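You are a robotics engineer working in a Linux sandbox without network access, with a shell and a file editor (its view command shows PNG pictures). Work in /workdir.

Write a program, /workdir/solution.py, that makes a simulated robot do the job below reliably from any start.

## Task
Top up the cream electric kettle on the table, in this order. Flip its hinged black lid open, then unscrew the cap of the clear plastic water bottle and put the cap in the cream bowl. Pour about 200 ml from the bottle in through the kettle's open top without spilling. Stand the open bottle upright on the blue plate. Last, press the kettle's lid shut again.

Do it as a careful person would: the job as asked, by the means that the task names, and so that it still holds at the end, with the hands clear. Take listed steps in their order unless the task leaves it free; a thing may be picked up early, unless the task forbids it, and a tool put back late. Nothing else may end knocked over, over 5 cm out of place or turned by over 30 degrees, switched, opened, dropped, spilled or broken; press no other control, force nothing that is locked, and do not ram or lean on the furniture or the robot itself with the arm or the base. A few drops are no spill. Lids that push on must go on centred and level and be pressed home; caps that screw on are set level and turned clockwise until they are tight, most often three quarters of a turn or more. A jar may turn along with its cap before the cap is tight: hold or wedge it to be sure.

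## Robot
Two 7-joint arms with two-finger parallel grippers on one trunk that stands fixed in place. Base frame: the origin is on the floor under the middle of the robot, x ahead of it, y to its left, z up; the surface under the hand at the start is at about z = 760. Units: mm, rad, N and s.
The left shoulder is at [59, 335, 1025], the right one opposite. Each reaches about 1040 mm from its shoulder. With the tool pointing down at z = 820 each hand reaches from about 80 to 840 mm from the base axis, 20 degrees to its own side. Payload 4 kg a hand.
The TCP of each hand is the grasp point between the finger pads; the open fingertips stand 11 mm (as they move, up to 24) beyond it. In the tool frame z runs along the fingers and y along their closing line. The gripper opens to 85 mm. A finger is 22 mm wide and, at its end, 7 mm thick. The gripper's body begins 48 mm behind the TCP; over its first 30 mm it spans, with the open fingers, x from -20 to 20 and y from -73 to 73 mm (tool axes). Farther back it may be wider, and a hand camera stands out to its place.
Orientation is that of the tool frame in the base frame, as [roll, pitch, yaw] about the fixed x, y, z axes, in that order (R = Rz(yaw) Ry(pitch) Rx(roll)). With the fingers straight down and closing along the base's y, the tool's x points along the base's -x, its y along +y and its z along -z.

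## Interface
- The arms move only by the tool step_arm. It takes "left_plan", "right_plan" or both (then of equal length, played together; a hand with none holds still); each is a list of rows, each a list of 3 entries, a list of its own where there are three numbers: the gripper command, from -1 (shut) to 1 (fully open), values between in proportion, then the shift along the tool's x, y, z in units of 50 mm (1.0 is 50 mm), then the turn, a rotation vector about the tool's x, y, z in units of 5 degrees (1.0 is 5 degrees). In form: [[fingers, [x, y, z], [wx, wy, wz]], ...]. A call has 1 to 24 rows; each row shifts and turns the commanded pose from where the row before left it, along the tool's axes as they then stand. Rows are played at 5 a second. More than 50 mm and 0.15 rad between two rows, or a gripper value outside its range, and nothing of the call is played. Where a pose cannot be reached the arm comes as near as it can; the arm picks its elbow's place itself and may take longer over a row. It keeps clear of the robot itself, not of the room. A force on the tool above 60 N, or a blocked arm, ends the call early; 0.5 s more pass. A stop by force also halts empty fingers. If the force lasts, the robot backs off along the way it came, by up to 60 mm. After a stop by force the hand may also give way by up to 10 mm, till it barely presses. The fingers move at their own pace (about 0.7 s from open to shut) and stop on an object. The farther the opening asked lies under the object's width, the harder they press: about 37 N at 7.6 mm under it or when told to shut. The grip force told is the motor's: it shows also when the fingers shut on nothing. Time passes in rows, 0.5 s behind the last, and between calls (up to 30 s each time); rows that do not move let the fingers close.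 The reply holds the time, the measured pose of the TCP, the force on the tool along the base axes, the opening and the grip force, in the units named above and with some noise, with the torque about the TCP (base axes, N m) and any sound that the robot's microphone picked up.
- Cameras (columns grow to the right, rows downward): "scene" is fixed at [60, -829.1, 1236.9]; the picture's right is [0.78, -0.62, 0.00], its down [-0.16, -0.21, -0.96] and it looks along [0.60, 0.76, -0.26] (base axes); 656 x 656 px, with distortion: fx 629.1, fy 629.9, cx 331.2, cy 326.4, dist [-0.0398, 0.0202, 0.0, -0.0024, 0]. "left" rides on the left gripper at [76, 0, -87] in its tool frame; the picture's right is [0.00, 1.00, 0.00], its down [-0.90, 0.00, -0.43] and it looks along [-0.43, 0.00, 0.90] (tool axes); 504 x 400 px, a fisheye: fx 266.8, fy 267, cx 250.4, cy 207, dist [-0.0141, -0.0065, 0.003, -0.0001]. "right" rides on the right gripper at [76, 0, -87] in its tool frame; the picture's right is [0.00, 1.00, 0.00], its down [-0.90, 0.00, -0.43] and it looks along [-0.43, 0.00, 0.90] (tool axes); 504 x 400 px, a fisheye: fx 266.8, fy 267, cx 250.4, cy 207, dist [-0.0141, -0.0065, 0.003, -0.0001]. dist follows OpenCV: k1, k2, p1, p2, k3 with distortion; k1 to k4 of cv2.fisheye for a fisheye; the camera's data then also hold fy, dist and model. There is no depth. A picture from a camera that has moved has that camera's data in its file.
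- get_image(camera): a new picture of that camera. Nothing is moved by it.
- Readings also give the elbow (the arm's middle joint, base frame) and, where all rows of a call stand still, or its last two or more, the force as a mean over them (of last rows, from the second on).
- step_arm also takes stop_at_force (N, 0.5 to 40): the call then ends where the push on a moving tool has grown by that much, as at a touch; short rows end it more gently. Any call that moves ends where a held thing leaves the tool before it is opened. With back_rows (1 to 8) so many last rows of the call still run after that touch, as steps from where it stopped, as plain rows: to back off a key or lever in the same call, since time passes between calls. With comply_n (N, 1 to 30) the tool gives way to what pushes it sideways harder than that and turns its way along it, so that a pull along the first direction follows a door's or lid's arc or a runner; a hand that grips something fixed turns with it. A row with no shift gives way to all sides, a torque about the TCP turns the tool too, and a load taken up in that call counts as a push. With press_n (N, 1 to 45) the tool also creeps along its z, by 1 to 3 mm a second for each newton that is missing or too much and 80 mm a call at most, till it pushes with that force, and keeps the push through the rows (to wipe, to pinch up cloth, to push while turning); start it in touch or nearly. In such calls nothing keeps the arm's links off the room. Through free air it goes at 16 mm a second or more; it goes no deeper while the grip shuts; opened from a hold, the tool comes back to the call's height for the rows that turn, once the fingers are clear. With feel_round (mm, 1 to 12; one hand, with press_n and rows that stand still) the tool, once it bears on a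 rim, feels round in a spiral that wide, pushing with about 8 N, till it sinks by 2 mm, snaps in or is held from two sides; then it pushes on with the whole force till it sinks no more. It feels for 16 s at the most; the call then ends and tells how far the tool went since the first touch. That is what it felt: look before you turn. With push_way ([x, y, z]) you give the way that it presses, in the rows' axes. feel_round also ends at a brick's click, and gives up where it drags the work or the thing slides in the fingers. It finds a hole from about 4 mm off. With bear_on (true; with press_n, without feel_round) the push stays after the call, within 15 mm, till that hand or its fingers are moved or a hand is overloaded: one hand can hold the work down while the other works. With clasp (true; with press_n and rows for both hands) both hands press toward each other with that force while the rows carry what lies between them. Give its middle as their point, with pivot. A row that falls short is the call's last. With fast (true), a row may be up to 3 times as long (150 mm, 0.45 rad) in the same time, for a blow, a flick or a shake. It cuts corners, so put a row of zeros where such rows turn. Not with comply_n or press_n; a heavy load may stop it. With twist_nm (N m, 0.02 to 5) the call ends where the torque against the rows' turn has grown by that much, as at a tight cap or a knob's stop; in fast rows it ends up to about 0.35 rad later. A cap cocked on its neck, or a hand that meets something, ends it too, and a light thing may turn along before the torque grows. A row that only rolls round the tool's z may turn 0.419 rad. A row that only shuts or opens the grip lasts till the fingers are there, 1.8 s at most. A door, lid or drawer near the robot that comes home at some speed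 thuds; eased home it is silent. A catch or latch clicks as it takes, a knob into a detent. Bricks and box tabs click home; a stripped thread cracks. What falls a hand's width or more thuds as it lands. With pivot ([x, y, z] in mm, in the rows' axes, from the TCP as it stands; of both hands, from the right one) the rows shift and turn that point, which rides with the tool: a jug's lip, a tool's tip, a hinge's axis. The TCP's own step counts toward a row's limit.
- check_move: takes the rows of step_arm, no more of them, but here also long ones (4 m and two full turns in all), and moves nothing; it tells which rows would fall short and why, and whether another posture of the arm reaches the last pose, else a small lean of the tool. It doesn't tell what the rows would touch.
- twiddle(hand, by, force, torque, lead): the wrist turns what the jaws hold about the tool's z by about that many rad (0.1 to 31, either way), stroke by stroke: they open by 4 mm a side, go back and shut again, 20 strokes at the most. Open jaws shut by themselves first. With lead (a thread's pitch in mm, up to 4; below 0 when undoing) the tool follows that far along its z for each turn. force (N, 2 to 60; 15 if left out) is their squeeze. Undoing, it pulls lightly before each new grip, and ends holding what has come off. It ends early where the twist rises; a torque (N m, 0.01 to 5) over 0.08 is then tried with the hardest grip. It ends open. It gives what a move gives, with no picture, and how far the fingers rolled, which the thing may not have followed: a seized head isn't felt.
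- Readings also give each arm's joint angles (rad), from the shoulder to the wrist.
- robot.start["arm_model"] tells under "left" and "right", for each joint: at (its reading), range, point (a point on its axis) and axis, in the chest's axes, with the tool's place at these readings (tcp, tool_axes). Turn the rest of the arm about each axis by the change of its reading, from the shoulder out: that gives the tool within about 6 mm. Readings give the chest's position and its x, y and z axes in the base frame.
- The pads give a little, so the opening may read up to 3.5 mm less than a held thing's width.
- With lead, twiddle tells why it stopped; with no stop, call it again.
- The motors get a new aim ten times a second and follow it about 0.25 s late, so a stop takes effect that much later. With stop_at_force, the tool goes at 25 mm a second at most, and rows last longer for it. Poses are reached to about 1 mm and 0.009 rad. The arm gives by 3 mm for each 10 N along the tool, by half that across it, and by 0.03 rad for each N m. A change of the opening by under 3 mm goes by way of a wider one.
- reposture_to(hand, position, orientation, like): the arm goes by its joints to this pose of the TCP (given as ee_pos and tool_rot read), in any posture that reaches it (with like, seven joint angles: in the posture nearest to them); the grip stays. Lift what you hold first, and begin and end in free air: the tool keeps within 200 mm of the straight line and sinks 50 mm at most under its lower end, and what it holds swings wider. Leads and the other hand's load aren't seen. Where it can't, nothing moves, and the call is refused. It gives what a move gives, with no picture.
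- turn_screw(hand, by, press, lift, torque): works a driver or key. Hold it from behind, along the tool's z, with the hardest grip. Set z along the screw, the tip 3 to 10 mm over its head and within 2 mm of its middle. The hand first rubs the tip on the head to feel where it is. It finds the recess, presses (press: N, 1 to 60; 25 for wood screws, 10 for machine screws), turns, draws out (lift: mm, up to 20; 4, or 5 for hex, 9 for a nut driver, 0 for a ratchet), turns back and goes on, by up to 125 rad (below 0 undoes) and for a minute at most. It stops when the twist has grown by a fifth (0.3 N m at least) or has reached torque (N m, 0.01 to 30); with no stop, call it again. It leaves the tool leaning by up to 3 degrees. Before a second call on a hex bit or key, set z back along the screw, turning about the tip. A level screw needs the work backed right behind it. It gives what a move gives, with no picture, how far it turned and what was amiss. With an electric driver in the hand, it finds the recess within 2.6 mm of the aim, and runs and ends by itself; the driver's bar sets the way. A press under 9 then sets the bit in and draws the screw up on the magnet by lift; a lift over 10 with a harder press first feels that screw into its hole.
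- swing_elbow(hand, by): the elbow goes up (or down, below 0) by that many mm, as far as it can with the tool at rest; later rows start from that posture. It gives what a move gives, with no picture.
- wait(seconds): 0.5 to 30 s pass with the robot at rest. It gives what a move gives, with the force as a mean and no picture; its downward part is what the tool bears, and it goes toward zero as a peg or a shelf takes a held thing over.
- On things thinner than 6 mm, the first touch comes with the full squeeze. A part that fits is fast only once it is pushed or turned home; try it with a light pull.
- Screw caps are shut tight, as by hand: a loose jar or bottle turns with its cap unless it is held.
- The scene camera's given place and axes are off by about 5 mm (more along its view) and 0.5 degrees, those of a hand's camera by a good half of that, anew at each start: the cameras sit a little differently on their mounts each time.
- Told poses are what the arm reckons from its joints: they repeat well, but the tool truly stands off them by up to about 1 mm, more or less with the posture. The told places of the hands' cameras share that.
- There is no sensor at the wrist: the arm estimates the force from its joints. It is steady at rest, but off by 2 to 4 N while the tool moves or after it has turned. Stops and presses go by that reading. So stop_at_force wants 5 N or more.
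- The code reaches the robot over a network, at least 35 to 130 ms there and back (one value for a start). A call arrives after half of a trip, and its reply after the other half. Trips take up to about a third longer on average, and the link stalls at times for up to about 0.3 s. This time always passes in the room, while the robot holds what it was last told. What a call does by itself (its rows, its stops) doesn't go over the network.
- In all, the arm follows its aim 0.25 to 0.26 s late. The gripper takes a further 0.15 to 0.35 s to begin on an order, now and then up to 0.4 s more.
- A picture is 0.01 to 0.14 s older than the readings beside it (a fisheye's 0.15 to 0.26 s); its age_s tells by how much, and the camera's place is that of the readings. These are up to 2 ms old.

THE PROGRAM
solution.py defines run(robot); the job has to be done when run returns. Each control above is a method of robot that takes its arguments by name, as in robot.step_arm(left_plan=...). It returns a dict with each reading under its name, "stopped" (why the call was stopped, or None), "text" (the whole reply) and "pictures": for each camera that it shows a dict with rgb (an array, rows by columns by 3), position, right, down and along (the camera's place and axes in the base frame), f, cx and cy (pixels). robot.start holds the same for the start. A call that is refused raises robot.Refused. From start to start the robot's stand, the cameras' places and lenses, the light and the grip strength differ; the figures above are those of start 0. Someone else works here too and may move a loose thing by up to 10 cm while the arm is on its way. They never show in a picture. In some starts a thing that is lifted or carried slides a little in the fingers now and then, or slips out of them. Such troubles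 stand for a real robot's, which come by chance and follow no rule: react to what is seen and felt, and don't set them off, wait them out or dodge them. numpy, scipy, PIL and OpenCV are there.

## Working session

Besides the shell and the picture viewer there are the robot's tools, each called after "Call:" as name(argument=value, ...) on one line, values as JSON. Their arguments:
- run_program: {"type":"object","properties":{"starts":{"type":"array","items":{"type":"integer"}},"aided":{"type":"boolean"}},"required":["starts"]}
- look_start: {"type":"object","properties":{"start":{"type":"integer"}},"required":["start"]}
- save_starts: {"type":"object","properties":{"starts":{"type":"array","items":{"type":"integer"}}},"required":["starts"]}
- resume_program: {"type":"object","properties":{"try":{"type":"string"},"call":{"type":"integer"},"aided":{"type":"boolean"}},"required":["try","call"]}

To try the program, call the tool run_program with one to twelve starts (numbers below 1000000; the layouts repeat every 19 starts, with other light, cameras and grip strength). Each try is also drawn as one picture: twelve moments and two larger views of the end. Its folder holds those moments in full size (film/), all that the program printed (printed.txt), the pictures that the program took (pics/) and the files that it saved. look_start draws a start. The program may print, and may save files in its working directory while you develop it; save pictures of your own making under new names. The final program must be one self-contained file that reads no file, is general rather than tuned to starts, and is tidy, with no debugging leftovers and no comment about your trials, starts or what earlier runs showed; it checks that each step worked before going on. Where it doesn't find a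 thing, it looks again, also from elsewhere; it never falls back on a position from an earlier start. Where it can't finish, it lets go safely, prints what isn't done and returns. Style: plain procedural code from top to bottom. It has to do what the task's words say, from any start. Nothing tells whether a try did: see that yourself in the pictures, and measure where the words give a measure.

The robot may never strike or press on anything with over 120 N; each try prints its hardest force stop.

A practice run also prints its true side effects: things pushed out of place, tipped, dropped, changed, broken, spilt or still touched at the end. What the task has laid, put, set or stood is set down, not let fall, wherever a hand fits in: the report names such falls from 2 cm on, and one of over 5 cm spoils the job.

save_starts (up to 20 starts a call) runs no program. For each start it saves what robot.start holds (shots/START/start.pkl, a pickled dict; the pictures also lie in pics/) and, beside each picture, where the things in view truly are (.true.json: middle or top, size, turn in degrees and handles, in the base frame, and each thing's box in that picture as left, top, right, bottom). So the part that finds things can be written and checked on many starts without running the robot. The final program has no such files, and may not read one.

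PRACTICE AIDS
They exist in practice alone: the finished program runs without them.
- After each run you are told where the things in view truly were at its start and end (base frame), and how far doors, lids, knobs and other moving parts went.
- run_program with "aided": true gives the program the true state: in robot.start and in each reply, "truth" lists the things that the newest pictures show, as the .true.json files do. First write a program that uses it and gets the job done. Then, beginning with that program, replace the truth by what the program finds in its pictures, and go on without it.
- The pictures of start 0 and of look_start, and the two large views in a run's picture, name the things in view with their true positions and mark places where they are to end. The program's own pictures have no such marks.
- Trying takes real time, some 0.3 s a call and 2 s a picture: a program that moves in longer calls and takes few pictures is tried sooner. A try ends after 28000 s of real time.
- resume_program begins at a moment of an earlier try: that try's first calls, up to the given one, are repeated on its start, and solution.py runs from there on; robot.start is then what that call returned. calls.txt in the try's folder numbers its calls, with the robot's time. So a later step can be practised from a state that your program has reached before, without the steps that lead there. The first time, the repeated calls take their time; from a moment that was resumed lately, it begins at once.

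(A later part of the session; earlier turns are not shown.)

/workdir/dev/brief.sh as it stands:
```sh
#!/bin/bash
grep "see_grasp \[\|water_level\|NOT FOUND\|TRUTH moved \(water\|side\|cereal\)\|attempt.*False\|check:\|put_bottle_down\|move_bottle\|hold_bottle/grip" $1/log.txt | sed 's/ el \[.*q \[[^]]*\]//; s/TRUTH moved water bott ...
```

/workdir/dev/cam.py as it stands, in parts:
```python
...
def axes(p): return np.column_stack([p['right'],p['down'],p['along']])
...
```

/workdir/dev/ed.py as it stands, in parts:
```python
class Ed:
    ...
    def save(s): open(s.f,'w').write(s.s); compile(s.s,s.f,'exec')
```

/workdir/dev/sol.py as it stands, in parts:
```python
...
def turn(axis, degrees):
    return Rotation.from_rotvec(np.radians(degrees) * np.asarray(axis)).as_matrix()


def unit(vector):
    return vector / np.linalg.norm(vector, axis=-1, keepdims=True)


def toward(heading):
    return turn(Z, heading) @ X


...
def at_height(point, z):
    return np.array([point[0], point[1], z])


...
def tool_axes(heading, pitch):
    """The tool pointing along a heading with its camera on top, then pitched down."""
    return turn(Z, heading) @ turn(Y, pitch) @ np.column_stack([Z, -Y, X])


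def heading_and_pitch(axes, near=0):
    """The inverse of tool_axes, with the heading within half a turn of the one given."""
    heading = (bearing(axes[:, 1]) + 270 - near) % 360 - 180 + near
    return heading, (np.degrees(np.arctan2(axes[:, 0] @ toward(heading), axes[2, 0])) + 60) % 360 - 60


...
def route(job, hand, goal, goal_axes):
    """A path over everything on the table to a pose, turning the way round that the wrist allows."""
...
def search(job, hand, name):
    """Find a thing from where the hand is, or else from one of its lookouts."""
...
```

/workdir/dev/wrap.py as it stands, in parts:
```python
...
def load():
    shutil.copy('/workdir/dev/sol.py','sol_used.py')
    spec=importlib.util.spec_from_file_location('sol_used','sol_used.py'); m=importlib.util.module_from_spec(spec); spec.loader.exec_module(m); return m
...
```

Call:
run_program(starts=[13,14,15,16,17,18,19,20,21,22,23,24], aided=true)

```text
start 13: the program ran to its end; ended at 301 s after 181 calls; force stops 0; side effects: none; picture: runs/026_start13/film.png
truly, at the start (base frame, mm): electric kettle lid middle [619.0, 183.0, 959.0], turned to -0.0 degrees (shut 0.0, open 82.0); water bottle middle [590.0, -70.0, 866.0], turned 90.0 degrees; electric kettle middle [620.0, 211.0, 858.0], turned 90.0 degrees; side plate middle [710.0, -280.0, 770.0], turned 90.0 degrees; lid middle [590.0, -70.0, 970.0], turned 90.0 degrees; cereal bowl middle [490.0, -250.0, 794.0], turned 90.0 degrees
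truly, at the end (base frame, mm): electric kettle lid middle [620.0, 184.0, 959.0], turned to -0.0 degrees (shut 0.0, open 82.0); water bottle middle [708.0, -281.0, 873.0], turned 82.0 degrees; electric kettle middle [621.0, 212.0, 858.0], turned 89.0 degrees; side plate middle [710.0, -280.0, 770.0], turned 90.0 degrees; cereal bowl middle [490.0, -250.0, 794.0], turned 90.0 degrees; lid middle [488.0, -249.0, 774.0], turned -43.0 degrees
truly, parts that move: electric kettle lid turns from 0 (shut) to 82 (open) degrees: -0 at the start, -0 to 82 on the way, -0 at the end; electric kettle switch turns from 0 (shut) to 14 (open) degrees: -0 at the start, -0 to -0 on the way, 0 at the end
SCENARIO ('move_bottle', (-100, 0))
Poured about 201 ml.
The kettle is topped up.
real 437 s

start 14: the program ran to its end; ended at 387 s after 223 calls; force stops 0; side effects: none; picture: runs/026_start14/film.png
truly, at the start (base frame, mm): electric kettle lid middle [569.0, 184.0, 959.0], turned to -0.0 degrees (shut 0.0, open 82.0); water bottle middle [540.0, -70.0, 866.0], turned 90.0 degrees; electric kettle middle [570.0, 212.0, 858.0], turned 90.0 degrees; side plate middle [660.0, -280.0, 770.0], turned 90.0 degrees; lid middle [540.0, -70.0, 970.0], turned 90.0 degrees; cereal bowl middle [440.0, -250.0, 794.0], turned 90.0 degrees
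truly, at the end (base frame, mm): electric kettle lid middle [569.0, 184.0, 959.0], turned to -0.0 degrees (shut 0.0, open 82.0); water bottle middle [654.0, -280.0, 873.0], turned 74.0 degrees; electric kettle middle [569.0, 212.0, 858.0], turned 90.0 degrees; side plate middle [660.0, -280.0, 770.0], turned 90.0 degrees; cereal bowl middle [440.0, -250.0, 794.0], turned 90.0 degrees; lid middle [440.0, -251.0, 774.0], turned 9.0 degrees; electric kettle switch middle [666.0, 236.0, 782.0], turned to 0.0 degrees (shut 0.0, open 14.0)
truly, parts that move: electric kettle lid turns from 0 (shut) to 82 (open) degrees: -0 at the start, -0 to 82 on the way, -0 at the end; electric kettle switch turns from 0 (shut) to 14 (open) degrees: -0 at the start, -0 to -0 on the way, 0 at the end
SCENARIO ('move_bottle', (-45, 85))
The bottle has slid by 12 mm and is taken anew.
Poured about 200 ml.
The kettle is topped up.
real 534 s

start 15: the program ran to its end; ended at 263 s after 158 calls; force stops 0; side effects: bowl cream was pushed out of place; picture: runs/026_start15/film.png
truly, at the start (base frame, mm): electric kettle lid middle [619.0, 184.0, 959.0], turned to -0.0 degrees (shut 0.0, open 82.0); water bottle middle [590.0, -70.0, 866.0], turned 90.0 degrees; electric kettle middle [620.0, 212.0, 858.0], turned 90.0 degrees; side plate middle [710.0, -280.0, 770.0], turned 90.0 degrees; lid middle [590.0, -70.0, 970.0], turned 90.0 degrees; cereal bowl middle [490.0, -250.0, 794.0], turned 90.0 degrees
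truly, at the end (base frame, mm): electric kettle lid middle [617.0, 184.0, 959.0], turned to -0.0 degrees (shut 0.0, open 82.0); water bottle middle [709.0, -278.0, 873.0], turned 64.0 degrees; electric kettle middle [618.0, 212.0, 858.0], turned 89.0 degrees; side plate middle [710.0, -280.0, 770.0], turned 90.0 degrees
truly, parts that move: electric kettle lid turns from 0 (shut) to 82 (open) degrees: -0 at the start, -0 to 82 on the way, -0 at the end; electric kettle switch turns from 0 (shut) to 14 (open) degrees: -0 at the start, -0 to -0 on the way, 0 at the end
SCENARIO ('move_bowl', (30, 90))
Trouble: the right hand did not get through: out of reach
Poured about 201 ml.
The kettle is topped up.
real 374 s

start 16: the program ran to its end; ended at 377 s after 230 calls; force stops 0; side effects: none; picture: runs/026_start16/film.png
truly, at the start (base frame, mm): electric kettle lid middle [569.0, 183.0, 959.0], turned to -0.0 degrees (shut 0.0, open 82.0); water bottle middle [540.0, -70.0, 866.0], turned 90.0 degrees; electric kettle middle [570.0, 211.0, 858.0], turned 90.0 degrees; side plate middle [660.0, -280.0, 770.0], turned 90.0 degrees; lid middle [540.0, -70.0, 970.0], turned 90.0 degrees; cereal bowl middle [440.0, -250.0, 794.0], turned 90.0 degrees
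truly, at the end (base frame, mm): electric kettle lid middle [570.0, 185.0, 959.0], turned to -0.0 degrees (shut 0.0, open 82.0); water bottle middle [658.0, -283.0, 873.0], turned 89.0 degrees; electric kettle middle [572.0, 213.0, 858.0], turned 89.0 degrees; side plate middle [660.0, -280.0, 770.0], turned 90.0 degrees; cereal bowl middle [440.0, -250.0, 794.0], turned 90.0 degrees; lid middle [440.0, -252.0, 774.0], turned 8.0 degrees; electric kettle switch middle [669.0, 235.0, 782.0], turned to 0.0 degrees (shut 0.0, open 14.0)
truly, parts that move: electric kettle lid turns from 0 (shut) to 82 (open) degrees: -0 at the start, -0 to 82 on the way, -0 at the end; electric kettle switch turns from 0 (shut) to 14 (open) degrees: -0 at the start, -0 to -0 on the way, 0 at the end
SCENARIO ('move_bottle', (-80, 60))
The bottle has slid by 17 mm and is taken anew.
Poured about 200 ml.
The kettle is topped up.
real 497 s

start 17: the program ran to its end; ended at 324 s after 190 calls; force stops 0; side effects: none; picture: runs/026_start17/film.png
truly, at the start (base frame, mm): electric kettle lid middle [619.0, 184.0, 959.0], turned to -0.0 degrees (shut 0.0, open 82.0); water bottle middle [590.0, -70.0, 866.0], turned 90.0 degrees; electric kettle middle [620.0, 212.0, 858.0], turned 90.0 degrees; side plate middle [710.0, -280.0, 770.0], turned 90.0 degrees; lid middle [590.0, -70.0, 970.0], turned 90.0 degrees; cereal bowl middle [490.0, -250.0, 794.0], turned 90.0 degrees
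truly, at the end (base frame, mm): electric kettle lid middle [620.0, 184.0, 959.0], turned to -0.0 degrees (shut 0.0, open 82.0); water bottle middle [705.0, -278.0, 873.0], turned 86.0 degrees; electric kettle middle [620.0, 212.0, 858.0], turned 90.0 degrees; side plate middle [710.0, -280.0, 770.0], turned 90.0 degrees; cereal bowl middle [490.0, -250.0, 794.0], turned 90.0 degrees; lid middle [489.0, -250.0, 774.0], turned 27.0 degrees
truly, parts that move: electric kettle lid turns from 0 (shut) to 82 (open) degrees: -0 at the start, -0 to 82 on the way, -0 at the end; electric kettle switch turns from 0 (shut) to 14 (open) degrees: -0 at the start, -0 to -0 on the way, 0 at the end
SCENARIO ('move_bottle', (0, 100))
Poured about 200 ml.
The kettle is topped up.
real 468 s

start 18: the program ran to its end; ended at 298 s after 188 calls; force stops 0; side effects: none; picture: runs/026_start18/film.png
truly, at the start (base frame, mm): electric kettle lid middle [619.0, 183.0, 959.0], turned to -0.0 degrees (shut 0.0, open 82.0); water bottle middle [590.0, -70.0, 866.0], turned 90.0 degrees; electric kettle middle [620.0, 211.0, 858.0], turned 90.0 degrees; side plate middle [710.0, -280.0, 770.0], turned 90.0 degrees; lid middle [590.0, -70.0, 970.0], turned 90.0 degrees; cereal bowl middle [490.0, -250.0, 794.0], turned 90.0 degrees
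truly, at the end (base frame, mm): electric kettle lid middle [619.0, 183.0, 959.0], turned to -0.0 degrees (shut 0.0, open 82.0); water bottle middle [706.0, -282.0, 873.0], turned 75.0 degrees; electric kettle middle [620.0, 211.0, 858.0], turned 90.0 degrees; side plate middle [710.0, -280.0, 770.0], turned 90.0 degrees; cereal bowl middle [490.0, -250.0, 794.0], turned 90.0 degrees; lid middle [489.0, -251.0, 774.0], turned -19.0 degrees
truly, parts that move: electric kettle lid turns from 0 (shut) to 82 (open) degrees: -0 at the start, -0 to 82 on the way, -0 at the end; electric kettle switch turns from 0 (shut) to 14 (open) degrees: -0 at the start, -0 to -0 on the way, 0 at the end
SCENARIO ('move_bottle', (90, 20))
Poured about 201 ml.
The kettle is topped up.
real 446 s

start 19: the program ran to its end; ended at 359 s after 203 calls; force stops 0; side effects: none; picture: runs/026_start19/film.png
truly, at the start (base frame, mm): electric kettle lid middle [619.0, 133.0, 959.0], turned to -0.0 degrees (shut 0.0, open 82.0); water bottle middle [590.0, -120.0, 866.0], turned 90.0 degrees; electric kettle middle [620.0, 161.0, 858.0], turned 90.0 degrees; side plate middle [710.0, -330.0, 770.0], turned 90.0 degrees; lid middle [590.0, -120.0, 970.0], turned 90.0 degrees
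truly, at the end (base frame, mm): electric kettle lid middle [621.0, 135.0, 959.0], turned to -0.0 degrees (shut 0.0, open 82.0); water bottle middle [707.0, -333.0, 873.0], turned 87.0 degrees; electric kettle middle [622.0, 163.0, 858.0], turned 89.0 degrees; side plate middle [710.0, -330.0, 770.0], turned 90.0 degrees; cereal bowl middle [490.0, -300.0, 794.0], turned 90.0 degrees; lid middle [487.0, -299.0, 774.0], turned -104.0 degrees
truly, parts that move: electric kettle lid turns from 0 (shut) to 82 (open) degrees: -0 at the start, -0 to 82 on the way, -0 at the end; electric kettle switch turns from 0 (shut) to 14 (open) degrees: -0 at the start, -0 to -0 on the way, 0 at the end
SCENARIO ('drop_cap', (20, -60))
Trouble: the cap has left the right hand
Poured about 201 ml.
The kettle is topped up.
real 463 s

start 20: the program ran to its end; ended at 284 s after 156 calls; force stops 0; side effects: none; picture: runs/026_start20/film.png
truly, at the start (base frame, mm): electric kettle lid middle [569.0, 184.0, 959.0], turned to -0.0 degrees (shut 0.0, open 82.0); water bottle middle [540.0, -70.0, 866.0], turned 90.0 degrees; electric kettle middle [570.0, 212.0, 858.0], turned 90.0 degrees; side plate middle [660.0, -280.0, 770.0], turned 90.0 degrees; lid middle [540.0, -70.0, 970.0], turned 90.0 degrees; cereal bowl middle [440.0, -250.0, 794.0], turned 90.0 degrees
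truly, at the end (base frame, mm): electric kettle lid middle [569.0, 184.0, 959.0], turned to -0.0 degrees (shut 0.0, open 82.0); water bottle middle [626.0, -190.0, 873.0], turned 90.0 degrees; electric kettle middle [570.0, 212.0, 858.0], turned 90.0 degrees; side plate middle [628.0, -189.0, 770.0], turned 87.0 degrees; cereal bowl middle [440.0, -250.0, 794.0], turned 90.0 degrees; lid middle [438.0, -250.0, 774.0], turned -18.0 degrees; electric kettle switch middle [666.0, 235.0, 782.0], turned to 0.0 degrees (shut 0.0, open 14.0)
truly, parts that move: electric kettle lid turns from 0 (shut) to 82 (open) degrees: -0 at the start, -0 to 82 on the way, -0 at the end; electric kettle switch turns from 0 (shut) to 14 (open) degrees: -0 at the start, -0 to -0 on the way, 0 at the end
SCENARIO ('move_plate', (-20, 80))
Poured about 201 ml.
The kettle is topped up.
real 386 s

start 21: the program ran to its end; ended at 364 s after 204 calls; force stops 0; side effects: kettle was pushed out of place; picture: runs/026_start21/film.png
truly, at the start (base frame, mm): electric kettle lid middle [619.0, 184.0, 959.0], turned to -0.0 degrees (shut 0.0, open 82.0); water bottle middle [590.0, -70.0, 866.0], turned 90.0 degrees; electric kettle middle [620.0, 212.0, 858.0], turned 90.0 degrees; side plate middle [710.0, -280.0, 770.0], turned 90.0 degrees; lid middle [590.0, -70.0, 970.0], turned 90.0 degrees; cereal bowl middle [490.0, -250.0, 794.0], turned 90.0 degrees
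truly, at the end (base frame, mm): electric kettle lid middle [547.0, 121.0, 959.0], turned to -0.0 degrees (shut 0.0, open 82.0); water bottle middle [703.0, -279.0, 873.0], turned 42.0 degrees; electric kettle middle [548.0, 149.0, 858.0], turned 89.0 degrees; side plate middle [710.0, -280.0, 770.0], turned 90.0 degrees; cereal bowl middle [490.0, -250.0, 794.0], turned 90.0 degrees; electric kettle switch middle [646.0, 171.0, 782.0], turned to 0.0 degrees (shut 0.0, open 14.0); lid middle [489.0, -249.0, 774.0], turned -18.0 degrees
truly, parts that move: electric kettle lid turns from 0 (shut) to 82 (open) degrees: -0 at the start, -0 to 82 on the way, -0 at the end; electric kettle switch turns from 0 (shut) to 14 (open) degrees: -0 at the start, -0 to -0 on the way, 0 at the end
SCENARIO ('move_kettle', (-70, -70))
The bottle has slid by 13 mm and is taken anew.
Poured about 199 ml.
The kettle is topped up.
real 455 s

start 22: the program ran to its end; ended at 188 s after 93 calls; force stops 0; side effects: kettle was pushed out of place; picture: runs/026_start22/film.png
truly, at the start (base frame, mm): electric kettle lid middle [619.0, 134.0, 959.0], turned to -0.0 degrees (shut 0.0, open 82.0); water bottle middle [590.0, -120.0, 866.0], turned 90.0 degrees; electric kettle middle [620.0, 162.0, 858.0], turned 90.0 degrees; side plate middle [710.0, -330.0, 770.0], turned 90.0 degrees; lid middle [590.0, -120.0, 970.0], turned 90.0 degrees
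truly, at the end (base frame, mm): electric kettle lid middle [713.0, 164.0, 1016.0], turned to 81.9 degrees (shut 0.0, open 82.0); water bottle middle [590.0, -119.0, 866.0], turned 90.0 degrees; electric kettle middle [713.0, 142.0, 858.0], turned 89.0 degrees; side plate middle [710.0, -330.0, 770.0], turned 90.0 degrees; cereal bowl middle [490.0, -300.0, 794.0], turned 90.0 degrees; lid middle [489.0, -300.0, 774.0], turned -25.0 degrees
truly, parts that move: electric kettle lid turns from 0 (shut) to 82 (open) degrees: -0 at the start, -0 to 82 on the way, 81.9 at the end; electric kettle switch turns from 0 (shut) to 14 (open) degrees: -0 at the start, -0 to -0 on the way, 0 at the end
SCENARIO ('move_kettle', (95, -20), 'unscrew_cap')
Trouble: the right hand did not get through: out of reach
Trouble: the right hand did not get through: out of reach
Trouble: the right hand did not get through: out of reach
Not done: pour the water; stand the bottle on the plate; press the lid shut; clear the hands
real 222 s

start 23: the program ran to its end; ended at 295 s after 182 calls; force stops 0; side effects: none; picture: runs/026_start23/film.png
truly, at the start (base frame, mm): electric kettle lid middle [569.0, 183.0, 959.0], turned to -0.0 degrees (shut 0.0, open 82.0); water bottle middle [540.0, -70.0, 866.0], turned 90.0 degrees; electric kettle middle [570.0, 211.0, 858.0], turned 90.0 degrees; side plate middle [660.0, -280.0, 770.0], turned 90.0 degrees; lid middle [540.0, -70.0, 970.0], turned 90.0 degrees; cereal bowl middle [440.0, -250.0, 794.0], turned 90.0 degrees
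truly, at the end (base frame, mm): electric kettle lid middle [570.0, 184.0, 959.0], turned to -0.0 degrees (shut 0.0, open 82.0); water bottle middle [658.0, -282.0, 873.0], turned 89.0 degrees; electric kettle middle [571.0, 212.0, 858.0], turned 89.0 degrees; side plate middle [660.0, -280.0, 770.0], turned 90.0 degrees; cereal bowl middle [440.0, -250.0, 794.0], turned 90.0 degrees; lid middle [438.0, -251.0, 774.0], turned -22.0 degrees; electric kettle switch middle [668.0, 235.0, 782.0], turned to 0.0 degrees (shut 0.0, open 14.0)
truly, parts that move: electric kettle lid turns from 0 (shut) to 82 (open) degrees: -0 at the start, -0 to 82 on the way, -0 at the end; electric kettle switch turns from 0 (shut) to 14 (open) degrees: -0 at the start, -0 to -0 on the way, 0 at the end
SCENARIO ('move_bottle', (10, -85))
Poured about 200 ml.
The kettle is topped up.
real 432 s

start 24: the program ran to its end; ended at 352 s after 197 calls; force stops 0; side effects: none; picture: runs/026_start24/film.png
truly, at the start (base frame, mm): electric kettle lid middle [619.0, 184.0, 959.0], turned to -0.0 degrees (shut 0.0, open 82.0); water bottle middle [590.0, -70.0, 866.0], turned 90.0 degrees; electric kettle middle [620.0, 212.0, 858.0], turned 90.0 degrees; side plate middle [710.0, -280.0, 770.0], turned 90.0 degrees; lid middle [590.0, -70.0, 970.0], turned 90.0 degrees; cereal bowl middle [490.0, -250.0, 794.0], turned 90.0 degrees
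truly, at the end (base frame, mm): electric kettle lid middle [620.0, 185.0, 959.0], turned to -0.0 degrees (shut 0.0, open 82.0); water bottle middle [704.0, -279.0, 873.0], turned 60.0 degrees; electric kettle middle [621.0, 213.0, 858.0], turned 89.0 degrees; side plate middle [710.0, -280.0, 770.0], turned 90.0 degrees; cereal bowl middle [490.0, -250.0, 794.0], turned 90.0 degrees; lid middle [488.0, -250.0, 774.0], turned -18.0 degrees
truly, parts that move: electric kettle lid turns from 0 (shut) to 82 (open) degrees: -0 at the start, -0 to 81.9 on the way, -0 at the end; electric kettle switch turns from 0 (shut) to 14 (open) degrees: -0 at the start, -0 to -0 on the way, 0 at the end
SCENARIO ('drop_bottle', 'tip', 1)
Trouble: the bottle has left the left hand
Poured about 201 ml.
The kettle is topped up.
real 503 s
```

```bash
cd /workdir; f(){ sed -E 's/ F \[[^]]*\] gap [0-9.]+//; s/now None//' | cut -c1-200; }; for s in 22 15; do echo "=== $s"; grep -v "pic v\|fit_kettle" runs/026_start$s/log.txt | grep -B9 -A5 "attempt.*False" | f | head -60; done; echo; for s in 14 16 21; do echo "== $s"; grep -E "come_to_kettle|/tip|see_grasp \[|check:|hold_bottle/grip" runs/026_start$s/log.txt | sed 's/ el \[.*q \[[^]]*\]//' | grep -v "pic v" | cut -c1-130 | head -16; done
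```

```text
=== 22
73 t=146.5 put_cap_in_bowl/lay_cap/lower R 5 p [ 489.  -299.3  811.7] el [ 301 -336 1369] q [ 0.   0.6 -0.1  1.9  0.1  0.7  2.5]  
74 t=149.0 put_cap_in_bowl/lay_cap/lower R 13 p [ 488.4 -298.7  791.6] el [ 315 -335 1359] q [ 0.   0.7 -0.1  1.9  0.1  0.6  2.5] stopped in row 10 (right hand): the force on the tool changed by as mu
75 t=150.2 lay_cap/release/set_fingers R 1 p [ 489.1 -299.5  791.4] el [ 315 -335 1359] q [ 0.   0.7 -0.1  1.9  0.1  0.6  2.5]  
76 t=152.2 put_cap_in_bowl/lay_cap R 7 p [ 488.3 -299.8  959.9] el [ 215 -344 1416] q [-0.1  0.4 -0.2  1.7  0.1  1.1  2.6]  
      TRUTH moved lid [489.0, -300.0, 905.0] -> [489.0, -300.0, 774.0] yaw -25.0 tilt 0 
       spot bowl [ 489.  -299.8  760. ] 
       spot cap [ 490.3 -300.9  769. ] 
       attempt put_cap_in_bowl True
81 t=157.2 pour/watch_kettle/to_watch R 24 p [ 569.4 -213.7 1134.2] el [ 338 -311 1341] q [ 0.1  0.7 -0.3  0.5  0.   2.   2.5]  ['right hand out of reach, approached as far as the arm can: row 8 (row 
       attempt pour False
82 t=159.5 draw_back/to_lookout R 8 p [ 430.2 -350.1 1199.5] el [  55 -335 1446] q [-0.2 -0.  -0.2  1.4  0.1  1.5  2.9]  
       attempt draw_back True
83 t=161.3 pour/watch_kettle/to_watch R 24 p [ 541.2 -223.8 1185.6] el [ 292 -307 1375] q [ 0.1  0.6 -0.2  0.6  0.1  2.   2.7]  ['right hand out of reach, approached as far as the arm can: row 6 (row 
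       attempt pour False
84 t=163.3 draw_back/to_lookout R 6 p [ 430.3 -350.2 1199.6] el [  54 -334 1446] q [-0.2 -0.  -0.1  1.4  0.   1.5  2.9]  
       attempt draw_back True
85 t=165.4 pour/watch_kettle/to_watch R 24 p [ 541.4 -217.  1181.7] el [ 299 -313 1371] q [ 0.1  0.6 -0.3  0.6  0.1  2.1  2.6]  ['right hand out of reach, approached as far as the arm can: row 7 (row 
       attempt pour False
86 t=167.4 draw_back/to_lookout R 6 p [ 429.3 -350.1 1200.2] el [  51 -333 1445] q [-0.3 -0.  -0.2  1.4  0.   1.5  2.9]  
       attempt draw_back True
       attempt put_cap_down True
       attempt draw_back True
87 t=168.6 leave_bottle/release/set_fingers L 1 p [ 592.7 -122.7  871. ] el [ 366   89 1184] q [ 0.7  1.2 -0.   2.   0.  -1.6  0. ]  
=== 15
       spot bottle [589.8 -67.7 760. ] 
       attempt survey True
7 t=12.8 set_fingers R 1 p [ 429.9 -350.2 1200.3] el [  54 -337 1445] q [ 0.3 -0.   0.3  1.4  0.1  1.5  2.9]  
8 t=15.4  R 8 p [ 490.4 -321.3  961.7] el [ 213 -363 1415] q [-0.2  0.4 -0.3  1.7  0.1  1.1  3. ]  
9 t=17.5  R 8 p [ 489.4 -321.7  812.4] el [ 302 -398 1362] q [-0.2  0.6 -0.4  1.9  0.4  0.7  2.8]  
10 t=18.9 set_fingers R 1 p [ 490.  -320.2  815.2] el [ 300 -405 1363] q [-0.3  0.6 -0.4  1.9  0.3  0.7  2.8]  
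11 t=22.2  R 14 p [ 522.  -235.   814.7] el [ 331 -353 1346] q [-0.1  0.7 -0.4  1.7  0.4  0.8  2.6]  
12 t=24.2 set_fingers R 1 p [ 522.5 -234.   817.2] el [ 330 -360 1346] q [-0.1  0.7 -0.4  1.7  0.3  0.8  2.7]  ["right hand out of reach, approached as far as the arm can: row 1 (row 1: the arm can't 
13 t=26.8  R 10 p [ 516.  -229.8 1002.8] el [ 242 -358 1403] q [-0.1  0.5 -0.5  1.5  0.2  1.3  2.7]  
       attempt open_lid False
14 t=28.9 draw_back/to_lookout R 8 p [ 431.2 -350.3 1199.7] el [  56 -335 1446] q [-0.4  0.  -0.4  1.4  0.1  1.5  2.9]  
15 t=29.7 draw_back/release/set_fingers L 1 p [ 540.   229.7 1199.6] el [ 179  317 1428] q [ 0.2  0.3 -0.   1.  -0.1  1.6 -2.8]  
       attempt draw_back True
16 t=31.0 open_lid/swing_lid/set_fingers L 1 p [ 540.   229.8 1199.6] el [ 179  317 1428] q [ 0.2  0.3 -0.   1.  -0.1  1.6 -2.8]  
17 t=34.2 open_lid/swing_lid/close_in L 13 p [ 615.8  165.6 1088.3] el [ 324  274 1348] q [ 0.2  0.7 -0.1  0.7  0.1  1.7 -1.9]  

== 14
43 t=78.8 hold_bottle/grip/set_fingers L 1 p [542.1 -71.5 870.8] F [-0.6  0.3 -1.2] gap 62.5  
       see_grasp [90.  0.  0.]
       see_grasp [90.  0.  0.]
       see_grasp [90.  0.  0.]
77 t=125.3 hold_bottle/grip/set_fingers L 1 p [494.7  15.6 870.5] F [ 0.2  0.  -0.2] gap 62.5  
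110 t=194.4 pour/come_to_kettle L 8 p [566.3  30.9 878.2] F [ 0.5 -0.9 -4.4] gap 62.5  
       see_grasp [89.3  0.6 -2.2]
115 t=200.3 pour/pour_down_to/tip L 13 p [567.1  49.5 981.6] F [ 2.  -0.2 -4.9] gap 62.5  
       see_grasp [89.5  0.4 -0.7]
120 t=204.9 pour/pour_down_to/tip L 6 p [567.4  53.4 987.7] F [ 1.2 -0.4 -5. ] gap 62.5  
121 t=206.9 pour/pour_down_to/tip L 7 p [566.8  55.1 989. ] F [ 1.3  0.1 -5.6] gap 62.5  
       see_grasp [89.6  0.4  0.2]
125 t=213.6 pour_down_to/tip_back/tip L 4 p [566.   53.  986.6] F [ 0.7 -0.3 -4.7] gap 62.5  
       see_grasp [89.3  0.7  0.1]
128 t=220.1 pour_down_to/tip_back/tip L 14 p [566.2  33.3 879.6] F [-0.1  0.3 -3.2] gap 61.0  
133 t=225.1 pour/come_to_kettle L 8 p [565.5  31.5 879.2] F [ 0.3  1.  -3.9] gap 61.0  
== 16
44 t=78.6 hold_bottle/grip/set_fingers L 1 p [543.3 -72.1 870.8] F [-0.3  0.1 -1.1] gap 62.2  
       see_grasp [90.  0.  0.]
       see_grasp [90.  0.  0.]
       see_grasp [90.  0.  0.]
78 t=122.8 hold_bottle/grip/set_fingers L 1 p [460.5 -10.4 870.5] F [-1.4 -1.2  2. ] gap 62.9  
111 t=189.4 pour/come_to_kettle L 8 p [569.1  30.7 879.7] F [-0.6 -0.9  4.1] gap 63.6  
       see_grasp [ 81.1  -1.1 -15. ]
       see_grasp [ 81.   -0.9 -15.2]
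155 t=266.2 hold_bottle/grip/set_fingers L 1 p [554.9  29.8 870.1] F [ 0.7 -0.5 -0.5] gap 62.5  
160 t=274.6 pour/come_to_kettle L 8 p [568.7  30.  878.7] F [ 0.5 -1.4 -3.5] gap 61.0  
       see_grasp [86.7 -0.  -5.5]
165 t=280.1 pour/pour_down_to/tip L 13 p [571.1  49.3 983. ] F [-1.4  0.5 -5.5] gap 61.0  
       see_grasp [86.8  0.4 -4. ]
170 t=284.2 pour/pour_down_to/tip L 6 p [571.5  54.5 989.2] F [-2.3  0.6 -4.5] gap 61.0  
171 t=286.2 pour/pour_down_to/tip L 7 p [571.5  56.4 989.5] F [-2.2  1.1 -5.7] gap 61.0  
       see_grasp [86.8  0.2 -4.2]
== 21
58 t=105.6 hold_bottle/grip/set_fingers L 1 p [592.2 -69.2 870.3] F [-0.6 -1.2 -1.3] gap 62.8  
91 t=173.8 pour/come_to_kettle L 8 p [544.8 -33.3 881.8] F [ 2.2 -1.1  2.2] gap 63.6  
       see_grasp [78.2 -3.2  5. ]
       see_grasp [78.6 -3.3  5.3]
128 t=247.3 hold_bottle/grip/set_fingers L 1 p [555.2 -32.7 870.3] F [-0.8  1.2  0. ] gap 63.2  
133 t=255.9 pour/come_to_kettle L 8 p [542.8 -32.9 878.2] F [ 0.  -2.2 -5.5] gap 63.2  
       see_grasp [90.1 -1.4 -3. ]
138 t=261.7 pour/pour_down_to/tip L 13 p [545.6 -17.9 983.1] F [-1.7 -1.  -5.5] gap 63.2  
       see_grasp [90.9 -0.9 -1.8]
143 t=266.2 pour/pour_down_to/tip L 6 p [544.2 -12.9 987.9] F [ 0.1 -3.9 -4.6] gap 63.2  
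144 t=268.4 pour/pour_down_to/tip L 8 p [544.6 -12.5 989.4] F [-1.5 -3.2 -2.7] gap 63.2  
       see_grasp [91.2 -0.7 -2. ]
148 t=275.0 pour_down_to/tip_back/tip L 4 p [544.7 -14.2 987.2] F [-0.1 -2.7 -4.2] gap 63.2  
       see_grasp [91.4 -0.8 -0.9]
151 t=281.5 pour_down_to/tip_back/tip L 14 p [542.3 -34.3 877. ] F [-2.1  1.5 -2.6] gap 63.2  
156 t=286.3 pour/come_to_kettle L 8 p [543.8 -33.7 878.2] F [-0.3  0.8 -3.5] gap 63.2  
```

```bash
cd /workdir; grep -n "kettle\|STAGED" runs/026_start22/log.txt | grep -v "pic v" | cut -c1-140; grep "^8[135] " runs/026_start22/log.txt | cut -c170-500; cat > /tmp/t.py <<'E'
import sys; sys.path.insert(0,'/workdir/dev')
import numpy as np, sol
from types import SimpleNamespace
from scipy.spatial.transform import Rotation
np.set_printoptions(precision=1,suppress=True)
def bend(hand,position,axes):
    wrist = position - sol.WRIST_BEHIND * axes[:, 2] - sol.SHOULDER[hand]; span=np.linalg.norm(wrist)
    dip = np.arccos(np.clip((span ** 2 + sol.FOREARM ** 2 - sol.UPPER_ARM ** 2) / (2 * span * sol.FOREARM), -1, 1))
    f = sol.turn(sol.unit(np.cross(sol.Z, wrist)), np.degrees(dip)) @ sol.unit(wrist)
    return span,np.degrees(np.arccos(f@axes[:,2]))
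ax=sol.tool_axes(165,103)
job=SimpleNamespace(wrist_up=True,reading={'right_tool_rot':Rotation.from_matrix(ax).as_euler('xyz'),'right_ee_pos':[430,-350,1200],'right_joint angles':[0]*6+[2.9]})
for k in ([713,110,89],[620,130,89],[620,180,89],[720,180,89]):
    k=np.array(k,float); h=k[2]-15
    print(k)
    for p,a in sol.route(job,'right',sol.at_height(k,sol.TRAVEL_HEIGHT+20)-280*sol.toward(h),sol.tool_axes(h,40)): print('  ',p,np.array(sol.heading_and_pitch(a,90)),np.array(bend('right',p,a)))
E
python3 /tmp/t.py
```

```text
6:       fit_kettle [618.  130.6  88.7] share 0.94
7:       fit_kettle [618.  130.6  88.7] share 0.94
8:       fit_kettle [618.3 134.4 248.7] share 0.52
9:       spot kettle [618.  130.6  88.7] 0
18:       fit_kettle [620.  129.7  90.1] share 0.83
19:       spot kettle [620.  129.7  90.1] 0
22:       fit_kettle [620.3 129.6  90.3] share 0.77
23:       spot kettle [620.3 129.6  90.3] 0
30:      TRUTH moved electric kettle lid [619.0, 134.0, 959.0] -> [620.0, 183.0, 1016.0] yaw None tilt None now 82.0
31:       fit_kettle [620.1 130.4  90.3] share 1.00
32:       spot kettle [620.1 130.4  90.3] 82.0
43:STAGED
45:      TRUTH moved electric kettle lid [620.0, 183.0, 1016.0] -> [713.0, 164.0, 1016.0] yaw None tilt None now 81.9
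46:      TRUTH moved electric kettle [620.0, 162.0, 858.0] -> [713.0, 142.0, 858.0] yaw 89.0 tilt 0 now None
47:       fit_kettle [711.2 110.1 132.6] share 0.58
48:       fit_kettle [716.  120.  190.5] share 0.59
49:       spot kettle [716.  120.  190.5] 82.0
63:      TRUTH moved electric kettle switch [716.0, 186.0, 782.0] -> [810.0, 164.0, 782.0] yaw None tilt None now 0.0
107:81 t=157.2 pour/watch_kettle/to_watch R 24 p [ 569.4 -213.7 1134.2] F [ 0.6 -0.6 -1.1] gap 42.1 el [ 338 -311 1341] q [ 0.1  0.7 -0.3  0
111:83 t=161.3 pour/watch_kettle/to_watch R 24 p [ 541.2 -223.8 1185.6] F [ 0.5  0.2 -1.1] gap 42.1 el [ 292 -307 1375] q [ 0.1  0.6 -0.2  0
115:85 t=165.4 pour/watch_kettle/to_watch R 24 p [ 541.4 -217.  1181.7] F [-0.9 -1.2 -1.4] gap 42.1 el [ 299 -313 1371] q [ 0.1  0.6 -0.3  0
out of reach, approached as far as the arm can: row 8 (row 8: joint 6 at its end (1 is at the shoulder); short by 20.0 mm and 0.052 rad)']
out of reach, approached as far as the arm can: row 6 (row 6: joint 6 at its end (1 is at the shoulder); short by 8.0 mm and 0.035 rad)']
out of reach, approached as far as the arm can: row 7 (row 7: joint 6 at its end (1 is at the shoulder); short by 27.0 mm and 0.122 rad)']
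[713. 110.  89.]
   [ 430. -350. 1200.] [165. 103.] [565.5  87.8]
   [ 459.4 -322.7 1192.9] [156.  90.] [623.6 102.4]
   [ 488.8 -295.5 1185.7] [134.  90.] [638.6 102.7]
   [ 518.2 -268.2 1178.6] [112.  90.] [655.9 103.6]
   [ 547.6 -240.9 1171.4] [90. 90.] [675.2 105.4]
   [ 577.  -213.7 1164.3] [74. 84.] [683.8 103.1]
   [ 606.4 -186.4 1157.1] [74. 62.] [649.7  87.5]
   [ 635.8 -159.2 1150. ] [74. 40.] [607.8  77. ]
   [ 635.8 -159.2 1150. ] [74. 40.] [607.8  77. ]
[620. 130.  89.]
   [ 430. -350. 1200.] [165. 103.] [565.5  87.8]
   [ 446.1 -319.9 1192.9] [156.  90.] [615.2 101.9]
   [ 462.2 -289.8 1185.7] [134.  90.] [621.5 101.2]
   [ 478.4 -259.6 1178.6] [112.  90.] [629.6 100.9]
   [ 494.5 -229.5 1171.4] [90. 90.] [639.6 100.9]
   [ 510.6 -199.4 1164.3] [74. 84.] [638.1  96.6]
   [ 526.7 -169.3 1157.1] [74. 62.] [590.1  81.1]
   [ 542.8 -139.2 1150. ] [74. 40.] [530.3  71.8]
   [ 542.8 -139.2 1150. ] [74. 40.] [530.3  71.8]
[620. 180.  89.]
   [ 430. -350. 1200.] [165. 103.] [565.5  87.8]
   [ 446.1 -312.7 1192.9] [156.  90.] [615.4 101.9]
   [ 462.2 -275.5 1185.7] [134.  90.] [622.7 101.3]
   [ 478.4 -238.2 1178.6] [112.  90.] [632.6 101.2]
   [ 494.5 -200.9 1171.4] [90. 90.] [644.9 101.4]
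   [ 510.6 -163.7 1164.3] [74. 84.] [644.9  97. ]
   [ 526.7 -126.4 1157.1] [74. 62.] [593.5  78.8]
   [ 542.8  -89.2 1150. ] [74. 40.] [529.6  66.5]
   [ 542.8  -89.2 1150. ] [74. 40.] [529.6  66.5]
[720. 180.  89.]
   [ 430. -350. 1200.] [165. 103.] [565.5  87.8]
   [ 460.4 -312.7 1192.9] [156.  90.] [624.5 102.5]
   [ 490.8 -275.5 1185.7] [134.  90.] [641.5 102.9]
   [ 521.2 -238.2 1178.6] [112.  90.] [661.7 104.3]
   [ 551.6 -200.9 1171.4] [90. 90.] [684.8 107. ]
   [ 582.  -163.7 1164.3] [74. 84.] [695.9 105. ]
   [ 612.4 -126.4 1157.1] [74. 62.] [658.   85.6]
   [ 642.8  -89.2 1150. ] [74. 40.] [611.7  71.3]
   [ 642.8  -89.2 1150. ] [74. 40.] [611.7  71.3]
```

```bash
cd /workdir; cat > /tmp/t.py <<'E'
import re,glob,collections,numpy as np
D=collections.defaultdict(list)
for f in sorted(glob.glob('runs/0*/log.txt')):
    if int(f[5:8])<16: continue
    ctx=None;fits=[]
    for l in open(f):
        m=re.search(r'pic v\d+_(\w) (.*)',l)
        if m: ctx=m[1]+' '+m[2].strip(); fits=[]
        m=re.search(r'fit_kettle \[(.*)\] share (.*)',l)
        if m: fits.append((float(m[2]),np.array(m[1].split(),float)))
        m=re.search(r'spot kettle (NOT FOUND|\[(.*)\]) (.*)',l)
        if m:
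            s=max([x[0] for x in fits],default=0)
            ok='none' if m[2] is None else 'true' if abs(float(m[2].split()[2])-89)<8 else 'FALSE'
            D[(ctx,m[3].strip(),ok,'global' if len(fits)>1 else '')].append((s,f[5:-8]))
for k,v in sorted(D.items()):
    v.sort(); print(k,len(v),v[:3],'med',v[len(v)//2][0])
E
python3 /tmp/t.py; python3 - <<'E'
import pickle,glob
from PIL import Image
import re
l=[x for x in open('/workdir/runs/026_start22/log.txt')][43]; print(l)
n=re.search(r'v\d+_\w',l)[0]
Image.fromarray(pickle.load(open('/workdir/runs/026_start22/%s.pkl'%n,'rb'))['pic']['rgb']).save('/tmp/m.png')
E
```

```text
('l hold_bottle', '82.0', 'true', '') 15 [(0.95, '019_start1'), (0.95, '020_start1'), (0.95, '020_start4')] med 0.97
('l open_lid/swing_lid', '82.0', 'true', '') 102 [(0.95, '016_start12'), (0.95, '016_start14'), (0.95, '016_start20')] med 0.97
('l open_lid/swing_lid/close_in', '0', 'none', '') 1 [(0, '019_start8')] med 0
('l open_lid/swing_lid/close_in', '0', 'true', '') 175 [(0.75, '025_start5'), (0.75, '026_start17'), (0.76, '016_start21')] med 0.8
('l open_lid/swing_lid/close_in', '0', 'true', 'global') 34 [(0.73, '018_start2'), (0.73, '021_start28'), (0.74, '017_start2')] med 0.75
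('l pour/hold_bottle', '82.0', 'true', 'global') 32 [(0.59, '026_start21'), (0.6, '024_start7'), (0.6, '025_start12')] med 0.64
('l shut_lid/swing_lid', '0', 'true', '') 88 [(0.76, '017_start4'), (0.76, '018_start8'), (0.76, '024_start9')] med 0.83
('l shut_lid/swing_lid/close_in', '82.0', 'none', '') 1 [(0, '018_start7')] med 0
('l shut_lid/swing_lid/close_in', '82.0', 'true', '') 176 [(0.82, '017_start6'), (0.85, '019_start3'), (0.86, '018_start11')] med 0.96
('l survey', '0', 'true', 'global') 102 [(0.76, '026_start16'), (0.79, '016_start12'), (0.79, '017_start7')] med 0.84
('l swing_lid/close_in/search', '0', 'none', '') 1 [(0, '019_start8')] med 0
('l swing_lid/close_in/search', '0', 'true', '') 4 [(0.81, '017_start7'), (0.83, '017_start6'), (0.95, '020_start7')] med 0.95
('l swing_lid/close_in/search', '0', 'true', 'global') 2 [(0.71, '019_start7'), (0.94, '019_start8')] med 0.94
('l swing_lid/close_in/search', '82.0', 'none', '') 1 [(0, '018_start7')] med 0
('l swing_lid/close_in/search', '82.0', 'true', 'global') 1 [(0.68, '018_start7')] med 0.68
('l unscrew_cap/hold_bottle', '82.0', 'FALSE', 'global') 1 [(0.59, '026_start22')] med 0.59
('l unscrew_cap/hold_bottle', '82.0', 'none', '') 15 [(0, '019_start1'), (0, '019_start10'), (0, '019_start3')] med 0
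('l unscrew_cap/hold_bottle', '82.0', 'true', '') 48 [(0.95, '019_start7'), (0.95, '021_start33'), (0.95, '024_start1')] med 0.97
('l unscrew_cap/hold_bottle', '82.0', 'true', 'global') 2 [(0.6, '019_start9'), (0.6, '020_start8')] med 0.6
('r pour', '82.0', 'true', '') 45 [(0.99, '024_start1'), (0.99, '024_start1'), (0.99, '024_start10')] med 0.99
('r pour/pour_down_to', '82.0', 'true', '') 33 [(0.86, '024_start3'), (0.86, '026_start21'), (0.87, '025_start8')] med 0.91
('r pour/pour_down_to/ready_to_pour', '82.0', 'true', '') 58 [(0.82, '021_start28'), (0.84, '021_start30'), (0.84, '021_start33')] med 0.9
('r pour/ready_to_pour', '82.0', 'true', '') 61 [(0.98, '017_start7'), (0.98, '020_start10'), (0.98, '020_start8')] med 0.99
('r pour/watch_kettle', '82.0', 'true', '') 155 [(0.98, '017_start4'), (0.98, '017_start7'), (0.98, '020_start8')] med 0.99
('r pour/watch_kettle', '82.0', 'true', 'global') 1 [(0.99, '018_start8')] med 0.99
('r pour/watch_kettle/search', '82.0', 'true', '') 1 [(0.98, '018_start8')] med 0.98
31   pic v031_l unscrew_cap/hold_bottle
```

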